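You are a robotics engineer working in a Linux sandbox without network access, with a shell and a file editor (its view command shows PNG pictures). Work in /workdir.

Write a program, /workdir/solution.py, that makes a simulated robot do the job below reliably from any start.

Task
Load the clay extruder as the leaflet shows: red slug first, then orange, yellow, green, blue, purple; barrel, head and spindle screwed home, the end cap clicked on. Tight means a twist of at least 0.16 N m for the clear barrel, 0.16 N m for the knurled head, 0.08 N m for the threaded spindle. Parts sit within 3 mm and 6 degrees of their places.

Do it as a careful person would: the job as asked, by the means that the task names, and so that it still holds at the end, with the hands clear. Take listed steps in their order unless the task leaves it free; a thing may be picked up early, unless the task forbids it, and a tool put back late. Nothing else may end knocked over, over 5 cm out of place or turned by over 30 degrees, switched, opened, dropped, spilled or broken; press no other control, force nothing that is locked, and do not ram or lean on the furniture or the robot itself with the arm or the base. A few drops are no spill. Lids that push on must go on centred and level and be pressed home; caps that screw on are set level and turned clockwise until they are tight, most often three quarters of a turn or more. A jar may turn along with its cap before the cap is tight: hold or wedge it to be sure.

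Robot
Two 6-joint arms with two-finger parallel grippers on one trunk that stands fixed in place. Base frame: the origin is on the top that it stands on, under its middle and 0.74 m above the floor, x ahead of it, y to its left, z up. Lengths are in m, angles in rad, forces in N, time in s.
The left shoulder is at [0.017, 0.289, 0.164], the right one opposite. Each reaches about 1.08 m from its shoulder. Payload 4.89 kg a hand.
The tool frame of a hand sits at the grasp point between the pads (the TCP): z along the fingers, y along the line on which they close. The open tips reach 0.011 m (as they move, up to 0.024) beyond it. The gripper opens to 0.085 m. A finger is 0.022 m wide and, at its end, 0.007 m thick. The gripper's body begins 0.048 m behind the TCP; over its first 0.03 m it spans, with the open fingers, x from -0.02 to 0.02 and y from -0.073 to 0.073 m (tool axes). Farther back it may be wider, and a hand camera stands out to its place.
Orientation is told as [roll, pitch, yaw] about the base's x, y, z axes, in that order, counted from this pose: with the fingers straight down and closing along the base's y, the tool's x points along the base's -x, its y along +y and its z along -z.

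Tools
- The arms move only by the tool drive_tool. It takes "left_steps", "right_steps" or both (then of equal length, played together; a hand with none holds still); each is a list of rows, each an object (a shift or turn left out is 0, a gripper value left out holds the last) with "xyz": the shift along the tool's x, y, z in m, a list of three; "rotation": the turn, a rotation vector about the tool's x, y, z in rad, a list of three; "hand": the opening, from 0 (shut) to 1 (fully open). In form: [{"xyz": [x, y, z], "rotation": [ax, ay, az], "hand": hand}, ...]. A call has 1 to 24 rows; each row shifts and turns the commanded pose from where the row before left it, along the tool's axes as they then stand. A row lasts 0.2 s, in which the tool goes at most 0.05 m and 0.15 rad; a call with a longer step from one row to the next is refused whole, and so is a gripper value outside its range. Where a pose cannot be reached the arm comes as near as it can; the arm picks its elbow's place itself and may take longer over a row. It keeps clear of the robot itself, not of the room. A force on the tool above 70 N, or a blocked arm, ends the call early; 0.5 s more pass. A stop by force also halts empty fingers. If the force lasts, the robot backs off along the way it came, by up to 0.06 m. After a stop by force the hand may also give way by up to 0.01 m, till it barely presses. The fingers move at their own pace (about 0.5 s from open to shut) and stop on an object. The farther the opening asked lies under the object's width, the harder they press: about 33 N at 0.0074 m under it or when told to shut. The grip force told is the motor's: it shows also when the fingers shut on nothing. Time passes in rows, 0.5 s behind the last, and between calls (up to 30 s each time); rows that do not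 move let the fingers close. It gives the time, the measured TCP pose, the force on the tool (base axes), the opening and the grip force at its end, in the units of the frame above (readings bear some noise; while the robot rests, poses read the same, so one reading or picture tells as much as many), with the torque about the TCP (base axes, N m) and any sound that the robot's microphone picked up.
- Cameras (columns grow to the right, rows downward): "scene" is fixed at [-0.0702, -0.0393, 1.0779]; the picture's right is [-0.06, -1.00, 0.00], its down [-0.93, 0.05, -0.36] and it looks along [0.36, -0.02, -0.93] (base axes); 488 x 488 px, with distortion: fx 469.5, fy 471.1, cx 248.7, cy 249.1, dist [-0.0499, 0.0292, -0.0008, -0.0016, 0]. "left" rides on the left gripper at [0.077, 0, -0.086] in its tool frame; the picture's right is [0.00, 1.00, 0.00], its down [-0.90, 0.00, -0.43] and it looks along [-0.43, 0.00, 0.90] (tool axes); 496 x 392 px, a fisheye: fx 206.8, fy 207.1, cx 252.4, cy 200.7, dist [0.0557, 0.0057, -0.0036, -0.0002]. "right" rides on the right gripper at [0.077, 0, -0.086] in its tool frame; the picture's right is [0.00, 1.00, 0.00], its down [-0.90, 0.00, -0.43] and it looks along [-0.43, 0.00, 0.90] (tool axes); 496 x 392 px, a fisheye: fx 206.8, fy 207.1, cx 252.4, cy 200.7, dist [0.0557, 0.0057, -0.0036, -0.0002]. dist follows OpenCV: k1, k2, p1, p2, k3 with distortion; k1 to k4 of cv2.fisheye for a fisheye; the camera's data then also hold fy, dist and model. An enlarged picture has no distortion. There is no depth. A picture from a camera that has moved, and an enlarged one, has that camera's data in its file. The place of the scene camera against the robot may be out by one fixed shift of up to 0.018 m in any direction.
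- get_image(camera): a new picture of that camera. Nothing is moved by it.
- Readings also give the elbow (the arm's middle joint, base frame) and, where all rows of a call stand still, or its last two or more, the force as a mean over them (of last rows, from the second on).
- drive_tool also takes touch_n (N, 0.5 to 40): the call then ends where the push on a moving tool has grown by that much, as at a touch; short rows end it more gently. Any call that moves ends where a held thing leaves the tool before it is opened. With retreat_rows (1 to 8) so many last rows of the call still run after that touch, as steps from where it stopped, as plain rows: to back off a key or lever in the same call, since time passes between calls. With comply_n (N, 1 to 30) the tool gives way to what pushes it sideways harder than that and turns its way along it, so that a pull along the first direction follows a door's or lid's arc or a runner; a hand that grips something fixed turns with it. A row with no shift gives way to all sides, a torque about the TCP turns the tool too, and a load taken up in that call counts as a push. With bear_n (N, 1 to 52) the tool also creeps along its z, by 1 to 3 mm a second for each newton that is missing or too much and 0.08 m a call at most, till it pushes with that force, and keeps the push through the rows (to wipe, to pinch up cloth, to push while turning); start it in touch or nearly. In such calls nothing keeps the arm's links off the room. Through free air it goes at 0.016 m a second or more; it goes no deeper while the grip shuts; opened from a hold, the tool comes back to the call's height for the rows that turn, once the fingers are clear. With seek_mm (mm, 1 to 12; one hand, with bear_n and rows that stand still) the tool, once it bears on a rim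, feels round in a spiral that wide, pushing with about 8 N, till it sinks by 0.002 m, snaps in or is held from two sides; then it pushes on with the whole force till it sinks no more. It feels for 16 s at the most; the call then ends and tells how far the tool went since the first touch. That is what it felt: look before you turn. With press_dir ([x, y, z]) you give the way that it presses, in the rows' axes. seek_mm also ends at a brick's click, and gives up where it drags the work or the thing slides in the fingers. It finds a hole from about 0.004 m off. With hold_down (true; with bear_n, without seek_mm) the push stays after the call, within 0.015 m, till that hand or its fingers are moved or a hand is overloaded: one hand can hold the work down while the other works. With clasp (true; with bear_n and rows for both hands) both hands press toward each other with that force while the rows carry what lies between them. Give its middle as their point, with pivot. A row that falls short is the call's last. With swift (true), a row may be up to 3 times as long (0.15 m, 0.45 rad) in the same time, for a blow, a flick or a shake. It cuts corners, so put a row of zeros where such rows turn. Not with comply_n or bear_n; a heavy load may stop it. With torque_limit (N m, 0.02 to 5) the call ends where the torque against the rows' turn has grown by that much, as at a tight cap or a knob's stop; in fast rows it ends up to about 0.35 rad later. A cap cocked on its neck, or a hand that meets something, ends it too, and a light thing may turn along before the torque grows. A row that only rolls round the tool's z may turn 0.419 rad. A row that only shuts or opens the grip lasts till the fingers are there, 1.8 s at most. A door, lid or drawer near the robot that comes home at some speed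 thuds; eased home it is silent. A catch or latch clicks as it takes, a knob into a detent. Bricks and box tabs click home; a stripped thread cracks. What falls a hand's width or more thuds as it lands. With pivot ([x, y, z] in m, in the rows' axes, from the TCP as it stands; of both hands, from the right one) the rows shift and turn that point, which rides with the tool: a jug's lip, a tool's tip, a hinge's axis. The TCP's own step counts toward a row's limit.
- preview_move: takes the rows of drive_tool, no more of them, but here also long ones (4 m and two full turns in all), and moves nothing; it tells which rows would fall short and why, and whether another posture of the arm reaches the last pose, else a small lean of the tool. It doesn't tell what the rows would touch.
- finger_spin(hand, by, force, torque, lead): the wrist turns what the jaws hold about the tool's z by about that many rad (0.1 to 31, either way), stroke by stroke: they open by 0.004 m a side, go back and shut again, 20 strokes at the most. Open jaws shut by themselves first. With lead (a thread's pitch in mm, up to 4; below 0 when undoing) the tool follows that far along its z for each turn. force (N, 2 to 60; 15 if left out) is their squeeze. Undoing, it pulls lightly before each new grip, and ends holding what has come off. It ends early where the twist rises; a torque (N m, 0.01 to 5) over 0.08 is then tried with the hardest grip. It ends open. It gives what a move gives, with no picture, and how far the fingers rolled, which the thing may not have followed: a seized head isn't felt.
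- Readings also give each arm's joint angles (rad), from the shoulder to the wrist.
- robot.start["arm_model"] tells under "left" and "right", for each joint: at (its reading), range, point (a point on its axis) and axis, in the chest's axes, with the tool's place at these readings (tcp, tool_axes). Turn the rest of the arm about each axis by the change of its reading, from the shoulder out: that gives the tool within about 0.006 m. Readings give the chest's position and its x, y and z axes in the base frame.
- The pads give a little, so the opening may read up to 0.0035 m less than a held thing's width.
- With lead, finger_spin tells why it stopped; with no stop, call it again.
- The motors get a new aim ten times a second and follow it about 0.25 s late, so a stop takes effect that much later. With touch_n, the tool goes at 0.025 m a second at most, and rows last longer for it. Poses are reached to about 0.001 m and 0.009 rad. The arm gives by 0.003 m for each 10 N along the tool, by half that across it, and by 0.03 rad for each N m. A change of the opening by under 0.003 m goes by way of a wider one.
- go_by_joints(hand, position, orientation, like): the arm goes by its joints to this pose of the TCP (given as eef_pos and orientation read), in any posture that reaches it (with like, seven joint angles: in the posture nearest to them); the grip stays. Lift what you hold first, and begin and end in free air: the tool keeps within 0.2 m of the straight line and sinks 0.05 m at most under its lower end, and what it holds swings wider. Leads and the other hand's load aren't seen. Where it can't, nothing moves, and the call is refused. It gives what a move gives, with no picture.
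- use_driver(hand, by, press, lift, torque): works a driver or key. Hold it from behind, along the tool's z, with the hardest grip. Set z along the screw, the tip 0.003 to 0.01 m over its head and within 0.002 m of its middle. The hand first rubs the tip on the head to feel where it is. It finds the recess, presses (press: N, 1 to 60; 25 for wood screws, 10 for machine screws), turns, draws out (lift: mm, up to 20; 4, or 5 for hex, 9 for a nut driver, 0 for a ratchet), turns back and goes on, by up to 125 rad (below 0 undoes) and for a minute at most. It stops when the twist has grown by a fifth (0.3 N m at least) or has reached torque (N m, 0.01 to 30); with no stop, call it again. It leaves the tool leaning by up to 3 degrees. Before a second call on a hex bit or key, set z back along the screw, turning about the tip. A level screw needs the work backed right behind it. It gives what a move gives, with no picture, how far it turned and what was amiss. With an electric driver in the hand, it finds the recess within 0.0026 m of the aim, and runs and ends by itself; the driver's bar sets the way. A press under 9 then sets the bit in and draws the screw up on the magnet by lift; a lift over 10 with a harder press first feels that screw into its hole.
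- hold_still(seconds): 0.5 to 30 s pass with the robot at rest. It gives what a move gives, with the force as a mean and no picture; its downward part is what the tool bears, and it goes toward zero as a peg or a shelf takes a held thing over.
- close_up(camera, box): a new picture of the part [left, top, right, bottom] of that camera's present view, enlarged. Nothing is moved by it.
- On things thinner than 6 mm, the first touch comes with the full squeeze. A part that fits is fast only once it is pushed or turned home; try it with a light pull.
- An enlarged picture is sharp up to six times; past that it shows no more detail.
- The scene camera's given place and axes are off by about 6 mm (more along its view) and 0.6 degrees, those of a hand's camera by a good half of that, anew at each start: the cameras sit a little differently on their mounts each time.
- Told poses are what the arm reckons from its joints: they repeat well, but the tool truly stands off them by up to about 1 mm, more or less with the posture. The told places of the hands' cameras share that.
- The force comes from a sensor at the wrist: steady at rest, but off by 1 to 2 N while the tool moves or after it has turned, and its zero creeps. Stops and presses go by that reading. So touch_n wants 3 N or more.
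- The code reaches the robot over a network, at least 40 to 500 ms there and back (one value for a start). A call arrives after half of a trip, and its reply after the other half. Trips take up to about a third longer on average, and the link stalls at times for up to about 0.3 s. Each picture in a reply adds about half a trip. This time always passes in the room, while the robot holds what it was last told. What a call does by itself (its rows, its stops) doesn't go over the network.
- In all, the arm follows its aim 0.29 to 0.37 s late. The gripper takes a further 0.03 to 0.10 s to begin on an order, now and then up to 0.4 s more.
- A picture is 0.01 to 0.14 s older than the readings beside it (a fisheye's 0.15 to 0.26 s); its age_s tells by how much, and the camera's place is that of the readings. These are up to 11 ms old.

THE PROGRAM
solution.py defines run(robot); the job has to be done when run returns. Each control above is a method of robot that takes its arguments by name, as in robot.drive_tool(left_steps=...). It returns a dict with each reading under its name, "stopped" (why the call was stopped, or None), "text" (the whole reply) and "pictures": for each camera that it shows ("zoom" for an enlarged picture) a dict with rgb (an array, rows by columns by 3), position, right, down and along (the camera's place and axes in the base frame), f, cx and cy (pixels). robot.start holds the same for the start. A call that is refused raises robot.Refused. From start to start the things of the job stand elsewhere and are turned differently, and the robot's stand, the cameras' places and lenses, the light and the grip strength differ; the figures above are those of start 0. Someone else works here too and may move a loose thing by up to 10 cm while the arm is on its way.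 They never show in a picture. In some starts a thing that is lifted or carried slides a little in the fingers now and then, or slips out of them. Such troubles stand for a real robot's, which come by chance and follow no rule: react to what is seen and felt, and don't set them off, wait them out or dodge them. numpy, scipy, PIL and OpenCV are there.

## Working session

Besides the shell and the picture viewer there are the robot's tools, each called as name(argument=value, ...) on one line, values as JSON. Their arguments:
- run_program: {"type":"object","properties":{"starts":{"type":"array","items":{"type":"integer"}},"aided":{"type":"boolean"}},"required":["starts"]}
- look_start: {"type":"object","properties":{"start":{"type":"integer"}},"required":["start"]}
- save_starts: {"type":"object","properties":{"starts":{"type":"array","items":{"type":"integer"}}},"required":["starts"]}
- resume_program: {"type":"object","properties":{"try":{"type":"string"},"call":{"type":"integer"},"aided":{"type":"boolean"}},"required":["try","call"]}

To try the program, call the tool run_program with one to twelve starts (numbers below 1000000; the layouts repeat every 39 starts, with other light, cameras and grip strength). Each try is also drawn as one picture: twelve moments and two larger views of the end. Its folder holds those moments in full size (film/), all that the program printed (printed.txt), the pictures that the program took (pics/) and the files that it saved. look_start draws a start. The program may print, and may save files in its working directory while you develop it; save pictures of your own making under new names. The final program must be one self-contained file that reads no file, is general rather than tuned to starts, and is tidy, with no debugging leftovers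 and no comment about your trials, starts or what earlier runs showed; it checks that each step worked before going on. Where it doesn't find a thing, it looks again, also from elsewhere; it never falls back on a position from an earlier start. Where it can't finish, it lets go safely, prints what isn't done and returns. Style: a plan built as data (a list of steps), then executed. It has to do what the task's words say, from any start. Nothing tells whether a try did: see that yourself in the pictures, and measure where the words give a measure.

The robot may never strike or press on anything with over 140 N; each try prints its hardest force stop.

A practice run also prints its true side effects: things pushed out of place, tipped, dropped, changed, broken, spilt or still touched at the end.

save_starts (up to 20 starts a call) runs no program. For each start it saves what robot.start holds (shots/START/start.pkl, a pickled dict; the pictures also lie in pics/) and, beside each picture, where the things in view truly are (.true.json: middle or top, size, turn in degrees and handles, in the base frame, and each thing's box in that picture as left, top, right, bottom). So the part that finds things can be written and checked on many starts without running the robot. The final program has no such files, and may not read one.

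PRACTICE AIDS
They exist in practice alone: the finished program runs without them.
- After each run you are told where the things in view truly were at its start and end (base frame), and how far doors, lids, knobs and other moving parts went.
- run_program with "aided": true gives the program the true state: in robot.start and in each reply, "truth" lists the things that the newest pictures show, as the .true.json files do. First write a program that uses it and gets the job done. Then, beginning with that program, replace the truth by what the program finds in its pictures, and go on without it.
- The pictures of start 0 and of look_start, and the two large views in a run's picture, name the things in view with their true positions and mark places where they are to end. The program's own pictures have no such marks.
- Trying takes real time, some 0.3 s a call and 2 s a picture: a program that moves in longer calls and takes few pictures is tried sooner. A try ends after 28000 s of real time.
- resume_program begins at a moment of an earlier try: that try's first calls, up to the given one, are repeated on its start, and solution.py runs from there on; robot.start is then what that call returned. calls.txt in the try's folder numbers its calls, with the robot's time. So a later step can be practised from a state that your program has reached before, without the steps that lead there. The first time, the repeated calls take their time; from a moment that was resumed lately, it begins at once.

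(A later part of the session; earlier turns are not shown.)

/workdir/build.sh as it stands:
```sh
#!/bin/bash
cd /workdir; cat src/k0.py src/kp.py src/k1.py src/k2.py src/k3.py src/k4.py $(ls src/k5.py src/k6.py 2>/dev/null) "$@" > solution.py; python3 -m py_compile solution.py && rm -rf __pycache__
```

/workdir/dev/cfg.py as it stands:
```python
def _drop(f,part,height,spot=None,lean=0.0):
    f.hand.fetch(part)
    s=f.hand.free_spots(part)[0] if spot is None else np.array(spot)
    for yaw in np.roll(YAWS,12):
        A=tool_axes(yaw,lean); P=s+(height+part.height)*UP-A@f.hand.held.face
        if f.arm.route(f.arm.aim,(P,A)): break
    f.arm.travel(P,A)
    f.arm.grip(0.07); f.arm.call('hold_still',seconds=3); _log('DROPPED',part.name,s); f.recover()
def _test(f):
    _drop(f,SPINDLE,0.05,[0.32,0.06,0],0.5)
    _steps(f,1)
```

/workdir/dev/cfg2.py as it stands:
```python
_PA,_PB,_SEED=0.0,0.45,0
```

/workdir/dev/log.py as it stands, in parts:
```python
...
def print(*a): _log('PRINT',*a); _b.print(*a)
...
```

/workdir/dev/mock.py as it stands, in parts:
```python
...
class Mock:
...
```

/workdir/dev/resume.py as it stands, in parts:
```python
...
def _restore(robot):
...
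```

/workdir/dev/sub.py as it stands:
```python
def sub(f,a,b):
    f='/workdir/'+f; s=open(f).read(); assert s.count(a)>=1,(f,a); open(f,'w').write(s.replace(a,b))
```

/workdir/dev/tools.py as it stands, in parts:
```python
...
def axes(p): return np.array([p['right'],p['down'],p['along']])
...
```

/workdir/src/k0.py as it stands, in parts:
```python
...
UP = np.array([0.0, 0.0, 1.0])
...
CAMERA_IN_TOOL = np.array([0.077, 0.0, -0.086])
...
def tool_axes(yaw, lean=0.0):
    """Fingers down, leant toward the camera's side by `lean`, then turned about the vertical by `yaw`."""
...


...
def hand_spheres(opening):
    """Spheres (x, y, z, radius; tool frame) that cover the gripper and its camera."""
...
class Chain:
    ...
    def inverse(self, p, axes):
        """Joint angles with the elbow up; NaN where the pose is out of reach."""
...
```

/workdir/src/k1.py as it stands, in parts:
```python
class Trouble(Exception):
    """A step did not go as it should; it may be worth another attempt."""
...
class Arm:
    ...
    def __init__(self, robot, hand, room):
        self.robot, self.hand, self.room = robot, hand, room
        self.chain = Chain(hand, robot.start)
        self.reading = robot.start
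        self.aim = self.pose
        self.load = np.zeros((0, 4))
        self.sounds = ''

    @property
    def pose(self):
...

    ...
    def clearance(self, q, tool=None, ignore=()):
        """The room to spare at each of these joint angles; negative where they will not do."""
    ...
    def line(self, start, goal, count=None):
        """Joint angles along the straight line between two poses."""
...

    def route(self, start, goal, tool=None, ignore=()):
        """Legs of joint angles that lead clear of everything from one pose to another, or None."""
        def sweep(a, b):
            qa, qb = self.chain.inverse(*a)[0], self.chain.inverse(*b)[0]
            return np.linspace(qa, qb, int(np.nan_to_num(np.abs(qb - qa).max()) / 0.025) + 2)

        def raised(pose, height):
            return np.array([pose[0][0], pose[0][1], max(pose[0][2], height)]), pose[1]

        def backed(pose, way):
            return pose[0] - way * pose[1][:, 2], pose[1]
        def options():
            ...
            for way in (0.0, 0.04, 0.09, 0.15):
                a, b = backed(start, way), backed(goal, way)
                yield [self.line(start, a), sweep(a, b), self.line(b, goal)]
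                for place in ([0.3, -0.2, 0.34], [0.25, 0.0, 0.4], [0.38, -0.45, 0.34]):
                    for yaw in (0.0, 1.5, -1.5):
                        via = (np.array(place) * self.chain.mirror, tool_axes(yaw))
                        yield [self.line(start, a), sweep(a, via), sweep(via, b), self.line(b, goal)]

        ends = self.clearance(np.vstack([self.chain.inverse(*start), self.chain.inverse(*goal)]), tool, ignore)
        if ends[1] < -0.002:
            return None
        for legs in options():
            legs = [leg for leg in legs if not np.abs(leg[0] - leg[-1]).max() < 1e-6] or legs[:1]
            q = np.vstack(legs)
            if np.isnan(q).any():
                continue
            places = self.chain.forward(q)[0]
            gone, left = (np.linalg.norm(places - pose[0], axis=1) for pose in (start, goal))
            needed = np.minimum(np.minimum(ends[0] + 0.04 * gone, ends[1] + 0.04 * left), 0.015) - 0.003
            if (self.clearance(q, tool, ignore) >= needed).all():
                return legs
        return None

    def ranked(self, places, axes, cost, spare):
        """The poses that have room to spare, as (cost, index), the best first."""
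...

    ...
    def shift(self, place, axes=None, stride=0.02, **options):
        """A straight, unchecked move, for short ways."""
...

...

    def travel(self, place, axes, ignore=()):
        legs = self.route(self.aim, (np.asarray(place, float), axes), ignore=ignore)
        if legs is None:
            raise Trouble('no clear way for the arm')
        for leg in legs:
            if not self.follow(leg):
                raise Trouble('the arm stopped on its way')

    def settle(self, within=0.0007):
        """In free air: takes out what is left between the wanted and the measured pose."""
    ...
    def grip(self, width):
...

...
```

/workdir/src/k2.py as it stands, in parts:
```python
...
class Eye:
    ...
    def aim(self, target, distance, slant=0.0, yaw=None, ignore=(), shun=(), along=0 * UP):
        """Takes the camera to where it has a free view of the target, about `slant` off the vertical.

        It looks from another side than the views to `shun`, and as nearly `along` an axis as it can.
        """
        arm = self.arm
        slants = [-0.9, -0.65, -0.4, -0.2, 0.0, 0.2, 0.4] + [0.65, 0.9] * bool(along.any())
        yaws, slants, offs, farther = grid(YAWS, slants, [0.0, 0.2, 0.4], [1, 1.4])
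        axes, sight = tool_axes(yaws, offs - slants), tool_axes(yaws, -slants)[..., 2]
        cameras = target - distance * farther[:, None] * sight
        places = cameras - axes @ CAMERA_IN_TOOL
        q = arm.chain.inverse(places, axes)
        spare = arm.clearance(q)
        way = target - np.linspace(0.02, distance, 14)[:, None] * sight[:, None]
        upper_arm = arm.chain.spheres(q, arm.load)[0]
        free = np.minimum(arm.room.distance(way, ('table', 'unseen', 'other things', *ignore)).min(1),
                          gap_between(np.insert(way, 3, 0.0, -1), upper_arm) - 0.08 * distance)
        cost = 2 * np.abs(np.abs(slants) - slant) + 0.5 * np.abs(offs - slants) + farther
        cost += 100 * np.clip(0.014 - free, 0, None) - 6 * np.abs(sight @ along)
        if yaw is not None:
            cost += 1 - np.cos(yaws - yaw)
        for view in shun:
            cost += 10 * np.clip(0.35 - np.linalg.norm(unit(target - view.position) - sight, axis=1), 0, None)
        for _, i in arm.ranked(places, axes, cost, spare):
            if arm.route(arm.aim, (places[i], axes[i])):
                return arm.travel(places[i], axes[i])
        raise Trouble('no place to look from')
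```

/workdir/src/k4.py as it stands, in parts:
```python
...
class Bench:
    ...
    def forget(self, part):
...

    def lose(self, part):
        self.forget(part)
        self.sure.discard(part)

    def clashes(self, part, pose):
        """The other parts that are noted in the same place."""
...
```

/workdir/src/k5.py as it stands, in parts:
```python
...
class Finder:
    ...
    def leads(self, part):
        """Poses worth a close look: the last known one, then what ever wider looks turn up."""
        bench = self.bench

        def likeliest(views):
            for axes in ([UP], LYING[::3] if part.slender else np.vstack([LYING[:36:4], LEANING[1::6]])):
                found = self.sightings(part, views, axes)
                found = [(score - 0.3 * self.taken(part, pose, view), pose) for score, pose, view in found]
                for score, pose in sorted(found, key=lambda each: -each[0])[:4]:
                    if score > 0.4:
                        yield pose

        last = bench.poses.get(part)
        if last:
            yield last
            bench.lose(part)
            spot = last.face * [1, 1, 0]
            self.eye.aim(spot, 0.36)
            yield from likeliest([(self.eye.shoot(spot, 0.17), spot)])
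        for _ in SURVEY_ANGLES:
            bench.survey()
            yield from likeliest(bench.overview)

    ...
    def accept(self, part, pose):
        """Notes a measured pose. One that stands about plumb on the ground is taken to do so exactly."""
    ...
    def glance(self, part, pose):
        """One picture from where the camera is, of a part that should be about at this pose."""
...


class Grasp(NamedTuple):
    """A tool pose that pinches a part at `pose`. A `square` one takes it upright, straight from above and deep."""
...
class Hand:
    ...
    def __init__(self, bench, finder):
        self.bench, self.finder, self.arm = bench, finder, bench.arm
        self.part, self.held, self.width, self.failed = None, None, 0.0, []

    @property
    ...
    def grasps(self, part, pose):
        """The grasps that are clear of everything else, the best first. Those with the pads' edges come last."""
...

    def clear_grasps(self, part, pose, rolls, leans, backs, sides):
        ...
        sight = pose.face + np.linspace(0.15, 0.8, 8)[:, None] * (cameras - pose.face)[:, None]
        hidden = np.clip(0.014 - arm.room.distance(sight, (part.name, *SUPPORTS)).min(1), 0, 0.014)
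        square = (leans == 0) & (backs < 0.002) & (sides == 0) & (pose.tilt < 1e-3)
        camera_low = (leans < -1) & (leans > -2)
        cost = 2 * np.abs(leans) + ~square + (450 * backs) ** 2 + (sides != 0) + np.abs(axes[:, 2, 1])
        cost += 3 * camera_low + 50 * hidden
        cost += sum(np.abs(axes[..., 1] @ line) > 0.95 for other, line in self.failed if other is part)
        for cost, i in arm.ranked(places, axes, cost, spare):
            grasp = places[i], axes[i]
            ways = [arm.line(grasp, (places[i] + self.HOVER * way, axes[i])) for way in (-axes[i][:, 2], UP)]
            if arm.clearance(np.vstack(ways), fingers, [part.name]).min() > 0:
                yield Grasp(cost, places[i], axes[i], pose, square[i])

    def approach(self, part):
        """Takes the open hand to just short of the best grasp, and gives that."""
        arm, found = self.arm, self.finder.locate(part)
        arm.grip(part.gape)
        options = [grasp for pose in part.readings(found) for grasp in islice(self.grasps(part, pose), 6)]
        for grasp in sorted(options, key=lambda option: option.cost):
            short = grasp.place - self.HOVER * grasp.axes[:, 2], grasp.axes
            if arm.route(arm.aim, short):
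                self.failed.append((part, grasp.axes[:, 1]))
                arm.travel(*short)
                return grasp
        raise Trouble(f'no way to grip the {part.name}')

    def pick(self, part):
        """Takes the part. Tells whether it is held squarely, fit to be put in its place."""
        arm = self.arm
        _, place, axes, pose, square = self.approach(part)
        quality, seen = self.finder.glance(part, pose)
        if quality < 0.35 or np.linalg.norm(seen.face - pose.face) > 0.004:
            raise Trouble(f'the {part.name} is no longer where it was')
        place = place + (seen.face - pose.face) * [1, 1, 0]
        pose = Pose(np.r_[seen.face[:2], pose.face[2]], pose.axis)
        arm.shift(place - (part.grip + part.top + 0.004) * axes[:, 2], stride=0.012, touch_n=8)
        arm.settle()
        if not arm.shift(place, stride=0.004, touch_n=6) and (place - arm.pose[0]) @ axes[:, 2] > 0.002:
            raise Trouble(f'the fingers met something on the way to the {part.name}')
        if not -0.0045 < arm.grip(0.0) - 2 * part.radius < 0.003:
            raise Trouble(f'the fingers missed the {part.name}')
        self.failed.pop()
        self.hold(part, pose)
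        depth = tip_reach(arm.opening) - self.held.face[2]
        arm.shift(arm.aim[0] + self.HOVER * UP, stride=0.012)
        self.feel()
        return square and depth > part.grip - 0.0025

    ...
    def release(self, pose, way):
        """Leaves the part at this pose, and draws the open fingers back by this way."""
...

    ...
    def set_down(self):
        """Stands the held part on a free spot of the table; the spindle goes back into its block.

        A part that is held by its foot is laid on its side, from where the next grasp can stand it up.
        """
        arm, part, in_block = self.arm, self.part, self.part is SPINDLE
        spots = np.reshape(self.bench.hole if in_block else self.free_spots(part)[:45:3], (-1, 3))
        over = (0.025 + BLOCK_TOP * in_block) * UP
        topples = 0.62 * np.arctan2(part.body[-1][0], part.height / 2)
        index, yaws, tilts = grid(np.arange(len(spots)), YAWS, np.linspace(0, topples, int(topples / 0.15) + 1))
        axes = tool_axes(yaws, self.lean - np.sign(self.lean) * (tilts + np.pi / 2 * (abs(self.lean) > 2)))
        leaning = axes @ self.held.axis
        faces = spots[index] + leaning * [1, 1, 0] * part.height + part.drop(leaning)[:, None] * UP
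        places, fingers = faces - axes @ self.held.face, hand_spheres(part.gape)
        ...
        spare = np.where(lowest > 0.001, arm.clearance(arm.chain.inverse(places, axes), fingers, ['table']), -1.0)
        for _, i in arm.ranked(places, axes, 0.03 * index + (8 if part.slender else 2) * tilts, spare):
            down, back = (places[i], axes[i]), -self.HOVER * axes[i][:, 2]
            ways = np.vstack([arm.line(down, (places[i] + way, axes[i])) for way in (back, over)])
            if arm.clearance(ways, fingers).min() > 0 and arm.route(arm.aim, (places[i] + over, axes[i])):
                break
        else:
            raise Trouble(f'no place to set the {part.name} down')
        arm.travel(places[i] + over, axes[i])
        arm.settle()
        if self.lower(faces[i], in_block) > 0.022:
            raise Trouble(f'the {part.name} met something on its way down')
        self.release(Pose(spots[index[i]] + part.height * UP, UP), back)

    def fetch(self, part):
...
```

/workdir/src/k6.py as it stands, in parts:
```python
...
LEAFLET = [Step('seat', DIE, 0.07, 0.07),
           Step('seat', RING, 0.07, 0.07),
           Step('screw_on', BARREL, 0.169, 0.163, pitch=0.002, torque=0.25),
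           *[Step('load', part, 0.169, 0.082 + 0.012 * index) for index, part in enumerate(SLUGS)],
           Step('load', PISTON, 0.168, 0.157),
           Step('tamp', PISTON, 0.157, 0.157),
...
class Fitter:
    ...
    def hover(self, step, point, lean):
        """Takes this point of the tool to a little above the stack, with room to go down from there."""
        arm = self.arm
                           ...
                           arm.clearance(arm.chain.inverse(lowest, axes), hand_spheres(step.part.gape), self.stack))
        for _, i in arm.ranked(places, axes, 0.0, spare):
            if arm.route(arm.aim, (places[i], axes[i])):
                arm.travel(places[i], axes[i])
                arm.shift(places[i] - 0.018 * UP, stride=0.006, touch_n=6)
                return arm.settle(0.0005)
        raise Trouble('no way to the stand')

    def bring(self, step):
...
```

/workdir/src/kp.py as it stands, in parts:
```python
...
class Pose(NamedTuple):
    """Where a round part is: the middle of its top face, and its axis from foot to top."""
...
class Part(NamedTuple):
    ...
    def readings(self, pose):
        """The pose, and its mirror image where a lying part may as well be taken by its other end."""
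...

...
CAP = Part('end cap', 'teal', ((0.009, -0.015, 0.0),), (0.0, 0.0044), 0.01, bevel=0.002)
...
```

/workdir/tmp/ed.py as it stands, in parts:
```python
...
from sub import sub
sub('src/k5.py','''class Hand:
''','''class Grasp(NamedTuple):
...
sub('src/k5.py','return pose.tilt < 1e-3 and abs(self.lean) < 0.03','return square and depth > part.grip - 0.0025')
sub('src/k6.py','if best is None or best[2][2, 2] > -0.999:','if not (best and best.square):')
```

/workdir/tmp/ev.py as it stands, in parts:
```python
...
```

```bash
cd /workdir && python3 - <<'EOF'
exec(open('dev/sub.py').read())
sub('src/k1.py','''        self.sounds = ''

''','''        self.sounds, self.trail = '', []

''')
sub('src/k1.py','''    def route(self, start, goal, tool=None, ignore=()):
        """Legs of joint angles that lead clear of everything from one pose to another, or None."""
''','''    def route(self, goal):
        """Legs of joint angles that lead clear of everything to this pose, or None."""
''')
sub('src/k1.py','''        ends = self.clearance(np.vstack([self.chain.inverse(*start), self.chain.inverse(*goal)]), tool, ignore)
''','''        start = self.aim
        ends = self.clearance(np.vstack([self.joints, self.chain.inverse(*goal)]))
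''')
sub('src/k1.py','''            if (self.clearance(q, tool, ignore) >= needed).all():
                return legs
        return None
''','''            if (self.clearance(q) >= needed).all():
                return legs
        return None

    def choose(self, goals, purpose):
        """The index of the first pose that a clear way leads to. A hemmed-in arm first goes back as it came."""
        for earlier in [None, *self.trail[:-4:-1]] if goals else []:
            if earlier and self.route(earlier):
                self.travel(*earlier)
            for index, goal in enumerate(goals):
                if self.route(goal):
                    return index
        raise Trouble(f'no way to {purpose}')
''')
sub('src/k1.py','''    def travel(self, place, axes, ignore=()):
        legs = self.route(self.aim, (np.asarray(place, float), axes), ignore=ignore)
        if legs is None:
            raise Trouble('no clear way for the arm')
''','''    def travel(self, place, axes):
        legs = self.route((place, axes))
        if legs is None:
            raise Trouble('no clear way for the arm')
        self.trail.append(self.aim)
''')
sub('src/k2.py','''        for _, i in arm.ranked(places, axes, cost, spare):
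            if arm.route(arm.aim, (places[i], axes[i])):
                return arm.travel(places[i], axes[i])
        raise Trouble('no place to look from')
''','''        goals = [(places[i], axes[i]) for _, i in arm.ranked(places, axes, cost, spare)]
        arm.travel(*goals[arm.choose(goals, 'get a view')])
''')
sub('src/k5.py','''        options = [grasp for pose in part.readings(found) for grasp in islice(self.grasps(part, pose), 6)]
        for grasp in sorted(options, key=lambda option: option.cost):
            short = grasp.place - self.HOVER * grasp.axes[:, 2], grasp.axes
            if arm.route(arm.aim, short):
                self.failed.append((part, grasp.axes[:, 1]))
                arm.travel(*short)
                return grasp
        raise Trouble(f'no way to grip the {part.name}')
''','''        options = sorted((grasp for pose in part.readings(found) for grasp in islice(self.grasps(part, pose), 6)),
                         key=lambda grasp: grasp.cost)
        goals = [(grasp.place - self.HOVER * grasp.axes[:, 2], grasp.axes) for grasp in options]
        best = arm.choose(goals, f'grip the {part.name}')
        self.failed.append((part, options[best].axes[:, 1]))
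        arm.travel(*goals[best])
        return options[best]
''')
sub('src/k5.py','''        for _, i in arm.ranked(places, axes, 0.03 * index + (8 if part.slender else 2) * tilts, spare):
            down, back = (places[i], axes[i]), -self.HOVER * axes[i][:, 2]
            ways = np.vstack([arm.line(down, (places[i] + way, axes[i])) for way in (back, over)])
            if arm.clearance(ways, fingers).min() > 0 and arm.route(arm.aim, (places[i] + over, axes[i])):
                break
        else:
            raise Trouble(f'no place to set the {part.name} down')
        arm.travel(places[i] + over, axes[i])
''','''        clear = [i for _, i in arm.ranked(places, axes, 0.03 * index + (8 if part.slender else 2) * tilts, spare)
                 if self.can_leave(places[i], axes[i], over, fingers)]
        i = clear[arm.choose([(places[i] + over, axes[i]) for i in clear], f'set the {part.name} down')]
        arm.travel(places[i] + over, axes[i])
''')
sub('src/k5.py','''        self.release(Pose(spots[index[i]] + part.height * UP, UP), back)
''','''        self.release(Pose(spots[index[i]] + part.height * UP, UP), -self.HOVER * axes[i][:, 2])
''')
sub('src/k5.py','''            grasp = places[i], axes[i]
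            ways = [arm.line(grasp, (places[i] + self.HOVER * way, axes[i])) for way in (-axes[i][:, 2], UP)]
            if arm.clearance(np.vstack(ways), fingers, [part.name]).min() > 0:
                yield Grasp(cost, places[i], axes[i], pose, square[i])
''','''            if self.can_leave(part, places[i], axes[i], self.HOVER * UP):
                yield Grasp(cost, places[i], axes[i], pose, square[i])

    def can_leave(self, part, place, axes, lift):
        """Whether the fingers, open round the part, can be both drawn back from this pose and lifted from it."""
        ways = [self.arm.line((place, axes), (place + way, axes)) for way in (-self.HOVER * axes[:, 2], lift)]
        return self.arm.clearance(np.vstack(ways), hand_spheres(part.gape), [part.name]).min() > 0
''')
sub('src/k5.py','self.can_leave(places[i], axes[i], over, fingers)','self.can_leave(part, places[i], axes[i], over)')
sub('src/k6.py','''        for _, i in arm.ranked(places, axes, 0.0, spare):
            if arm.route(arm.aim, (places[i], axes[i])):
                arm.travel(places[i], axes[i])
                arm.shift(places[i] - 0.018 * UP, stride=0.006, touch_n=6)
                return arm.settle(0.0005)
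        raise Trouble('no way to the stand')
''','''        goals = [(places[i], axes[i]) for _, i in arm.ranked(places, axes, 0.0, spare)]
        arm.travel(*goals[arm.choose(goals, 'reach the stand')])
        arm.shift(arm.aim[0] - 0.018 * UP, stride=0.006, touch_n=6)
        arm.settle(0.0005)
''')
sub('src/k4.py','''    def lose(self, part):
        self.forget(part)
        self.sure.discard(part)

''','')
sub('src/k5.py','            bench.lose(part)\n','            bench.sure.discard(part)\n')
sub('src/k5.py','''            raise Trouble(f'the {part.name} is no longer where it was')
''','''            if np.linalg.norm(pose.face - self.doubted) > 0.003:
                self.doubted = pose.face
                raise Trouble(f'the {part.name} is no longer where it was')
            seen = pose
''')
sub('src/k5.py','''        self.part, self.held, self.width, self.failed = None, None, 0.0, []
''','''        self.part, self.held, self.width = None, None, 0.0
        self.failed, self.doubted = [], -UP
''')
sub('src/k5.py','''        """Takes the part. Tells whether it is held squarely, fit to be put in its place."""
''','''        """Takes the part. Tells whether it is held squarely, fit to be put in its place.

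        A last glance shows whether it has been moved; two measurements that agree outweigh that glance.
        """
''')
EOF
grep -n "route(\|travel(" src/*.py dev/*.py | cut -c1-150; sed -n '/green slug/p' runs/047_start48/log.txt | cut -c1-200 | head -12
```

```text
src/k1.py:69:    def route(self, goal):
src/k1.py:116:            if earlier and self.route(earlier):
src/k1.py:117:                self.travel(*earlier)
src/k1.py:119:                if self.route(goal):
src/k1.py:184:    def travel(self, place, axes):
src/k1.py:185:        legs = self.route((place, axes))
src/k2.py:82:        arm.travel(*goals[arm.choose(goals, 'get a view')])
src/k5.py:199:        arm.travel(*goals[best])
src/k5.py:305:        arm.travel(places[i] + over, axes[i])
src/k6.py:124:        arm.travel(*goals[arm.choose(goals, 'reach the stand')])
dev/cfg.py:6:        if f.arm.route(f.arm.aim,(P,A)): break
dev/cfg.py:7:    f.arm.travel(P,A)
dev/drops.py:11:        if arm.route(arm.aim,(places[i],axes[i])): return arm.travel(places[i],axes[i])
dev/drops.py:27:                if f.arm.clearance(f.arm.chain.inverse(P,A))[0]>0.003 and f.arm.route(f.arm.aim,(P,A)): break
dev/drops.py:28:            f.arm.travel(P,A)
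dev/e10.py:8:    a.grip(0.075); a.travel(np.r_[T0['wheel'],0.09],tool_axes(0)); true(zoom(a,np.r_[T0['wheel'],0.01],0.04),'wheel')
dev/e10.py:9:    a.travel(np.r_[T0['cap'],0.36],tool_axes(0))
dev/e12.py:12:    a.grip(0.032); a.travel(p-0.06*R[:,2],R); a.shift(p-0.02*R[:,2]); a.settle(); a.shift(p,stride=0.005); a.grip(0); st(a,'got'); a.shi
dev/e12.py:14:    a.travel(p2+UP*0.03,R2); a.settle(); a.shift(p2-UP*0.003,stride=0.002,touch_n=4); st(a,'set'); a.grip(0.032); a.shift(p2+UP*0.05); t
dev/e8.py:12:    a.travel(p-0.06*R[:,2],R); a.grip(0.037); zoom(a,np.r_[T0['yellow'],0.006],0.04); a.shift(p-0.015*R[:,2]); a.settle(); a.shift(p,stri
dev/e8.py:15:    a.travel(p+0.03*UP,R); a.shift(p+0.008*UP); a.shift(p-0.004*UP,stride=0.002,touch_n=5); st(a,'down'); a.grip(0.035); a.shift(p-0.06*R
dev/e8.py:25:    a.grip(0.04); a.travel(np.r_[T0['spindle'],0.16],tool_axes(0)); zoom(a,np.r_[T0['spindle'],0.07],0.04)
dev/e8.py:27:    a.travel(Z(0.285),tool_axes(0)); a.settle(); true(zoom(a,Z(0.19),0.03),'spindle')
dev/e9.py:13:    a.grip(0.04); a.travel(np.r_[T0['spindle'],0.16],tool_axes(0)); zoom(a,np.r_[T0['spindle'],0.07],0.04)
dev/e9.py:15:    a.travel(Z(0.285),tool_axes(0)); a.settle(); true(zoom(a,Z(0.19),0.03),'spindle')
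dev/mech.py:31:    a.travel(p+UP*0.06,tool_axes(yaw)); a.grip(dia+0.016); a.shift(p+UP*0.015); a.settle(); a.shift(p,stride=0.005); a.grip(0); st(a,'g
dev/mech.py:34:    a.travel(Z(z0),tool_axes(yaw),ignore=('base','stack')) if 0 else (a.travel(Z(z0+0.03),tool_axes(yaw)),a.shift(Z(z0)))
dev/prev.py:8:    arm.travel(G,next(tool_axes(y) for y in (0.0,0.5,-0.5,1.5,-1.5,2.5) if arm.route(arm.aim,(G,tool_axes(y))))); del room.solids['unsee
dev/prev.py:14:        legs=arm.route(arm.aim,(P[i],A[i]))
dev/probe.py:24:            if arm.route(arm.aim,(P[i],A[i])): break
dev/probe.py:26:        try: arm.travel(P[i],A[i])
dev/recov.py:9:        if min(f.arm.clearance(q)[0],f.arm.clearance(q,hand_spheres(0.085))[0])>0.014 and f.arm.route(f.arm.aim,(P,A)): break
dev/recov.py:11:    f.arm.travel(P,A)
  90.8 prepared [ 0.3101 -0.1004  0.062 ] [ 0.0001 -0.0023  0.0017 -0.0041  0.0003 -0.    ] {'socket': [0.31, -0.1], 'purple slug': [0.25, -0.14], 'head': [0.34, -0.01], 'piston': [0.47, -0.04], 'gree
 255.8 DONE make room for the green slug call 109 cpu 54
 741.6   examine green slug pic 71 q 0.94 [ 0.3451 -0.3702  0.0176] err [-0.5 -0.3  2.2] tilt 25/30 z [-0.003, 0.023]
 750.1   glance green slug pic 72 q 0.95 moved [-0.7  0.1 -0.3] before err [-0.5 -0.3  2.2] tilt 25/30 z [-0.003, 0.023] | after err [ 0.3 -0.1  2.2] til
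 761.1 PRINT load the green slug: the fingers missed the green slug
 774.4   examine green slug pic 74 q 0.02 [ 0.3333 -0.3737  0.0166] err [-13.3  34.4   8.6] tilt 70/0 z [0.0, 0.012]
 791.6   examine green slug pic 77 q 0.93 [ 0.341  -0.4086  0.014 ] err [ 0.  -0.6  2. ] tilt 0/0 z [0.0, 0.012]
 797.9   glance green slug pic 78 q 0.90 moved [-0.3  0.  -0. ] before err [ 0.  -0.6  0. ] tilt 0/0 z [0.0, 0.012] | after err [ 0.3 -0.8  0. ] til
 808.2   picked green slug call 374 square True held [ 0.0002 -0.      0.0182] lean 0.000 op 0.0211 F [0.5, 0.0, -1.2]
 819.1   inhand green slug pic 79 err [ 0.6 -0.3  0.4] tilt 0/0 z [0.17, 0.182]
 835.2   inspect green slug pic 81 q 0.72 off [0.6 0.2 0.5] err [-0.3 -0.2  0.5] tilt 0/0 z [0.106, 0.118] [0.311, -0.1, 0.112]
 835.2 DONE load the green slug call 390 cpu 77
```

```bash
cd /workdir && cat > tmp/rt.py <<'EOF'
exec(open('/workdir/dev/off.py').read())
exec(open('/workdir/dev/resume.py').read().split('def run')[0])
np.set_printoptions(precision=3,suppress=True,linewidth=200)
for yaw in (90,105,120):
    f=_restore(Mock(7)); a=f.arm; b=f.bench
    pose=f.finder.accept(CAP,Pose(np.array([0.16,-0.08,0.015]),UP))
    a.shift(np.r_[a.aim[0][:2],0.42]); V=[]
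    for dist,sl in ((0.19,0),(0.17,0.5)):
        f.eye.aim(pose.face,dist,sl,ignore=['end cap'],shun=V,yaw=np.radians(yaw)); V.append(types.SimpleNamespace(position=a.pose[0]+a.pose[1]@CAMERA_IN_TOOL)); print('look',a.aim[0])
    a.grip(CAP.gape); G=(np.array([0.16,-0.08,0.079]),tool_axes(np.radians(yaw)))
    t=time.time()
    try:
        a.choose([G],'x'); a.travel(*G); b.forget(CAP); f.hand.held=Pose(np.array([0,0,0.014]),-UP); n=len(a.trail)
        f.hover(LEAFLET[-1],f.hand.held.face,0.0); print(yaw,'ok',len(a.trail)-n,a.aim[0],time.time()-t)
    except Trouble as e: print(yaw,e)
EOF
python3 tmp/rt.py; python3 dev/plan_test.py 7 21 1
```

```text
1 [ 0.262 -0.051] sim 469 cpu 24 ['red slug(lean 45 -> 0.32 -0.32, tool 45)', 'orange slug(lean 20 -> 0.32 -0.46, tool 19)', 'green slug(lean -29 -> 0.46 -0.34, tool 30)', 'end cap(lean 0 -> 0.10 0.18, tool 0)', '|']
21 [ 0.259 -0.05 ] sim 489 cpu 32 ['red slug(lean -9 -> 0.16 -0.02, tool 9)', 'orange slug(lean 20 -> 0.10 0.18, tool 20)', 'blue slug(lean 10 -> 0.40 -0.30, tool 9)', 'piston(lean 20 -> 0.16 0.22, tool 20)', 'end cap(lean 30 -> 0.22 0.24, tool 30)', '|']
7 [ 0.261 -0.051] sim 464 cpu 25 ['orange slug(lean -9 -> 0.16 -0.04, tool 10)', 'yellow slug(lean 29 -> 0.32 -0.38, tool 29)', 'green slug(lean 20 -> 0.12 -0.16, tool 20)', 'purple slug(lean 0 -> 0.18 -0.12, tool 0)', '|']Traceback (most recent call last):
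  File "/workdir/tmp/rt.py", line 9, in <module>
    f.eye.aim(pose.face,dist,sl,ignore=['end cap'],shun=V,yaw=np.radians(yaw)); V.append(types.SimpleNamespace(position=a.pose[0]+a.pose[1]@CAMERA_IN_TOOL)); print('look',a.aim[0])
                                                                                         ^^^^^
NameError: name 'types' is not defined. Did you mean: 'type'? Or did you forget to import 'types'?
```

```bash
cd /workdir && sed -i '1a import types' tmp/rt.py && python3 tmp/rt.py
```

```text
look [ 0.16  -0.003  0.119]
look [ 0.155 -0.071  0.086]
90 ok 2 [ 0.26  -0.05   0.301] 39.15331315994263
look [ 0.16  -0.003  0.119]
look [ 0.155 -0.071  0.086]
105 ok 2 [ 0.26  -0.05   0.301] 33.95303130149841
look [ 0.106 -0.026  0.119]
look [ 0.155 -0.071  0.086]
120 ok 2 [ 0.26  -0.05   0.301] 38.0085883140564
```

```bash
cd /workdir && echo "_PA,_PB,_SEED=0.28,0.0,1" > dev/cfg2.py; ./build.sh dev/log.py dev/slip.py dev/cfg2.py
```

```text
(no output)
```

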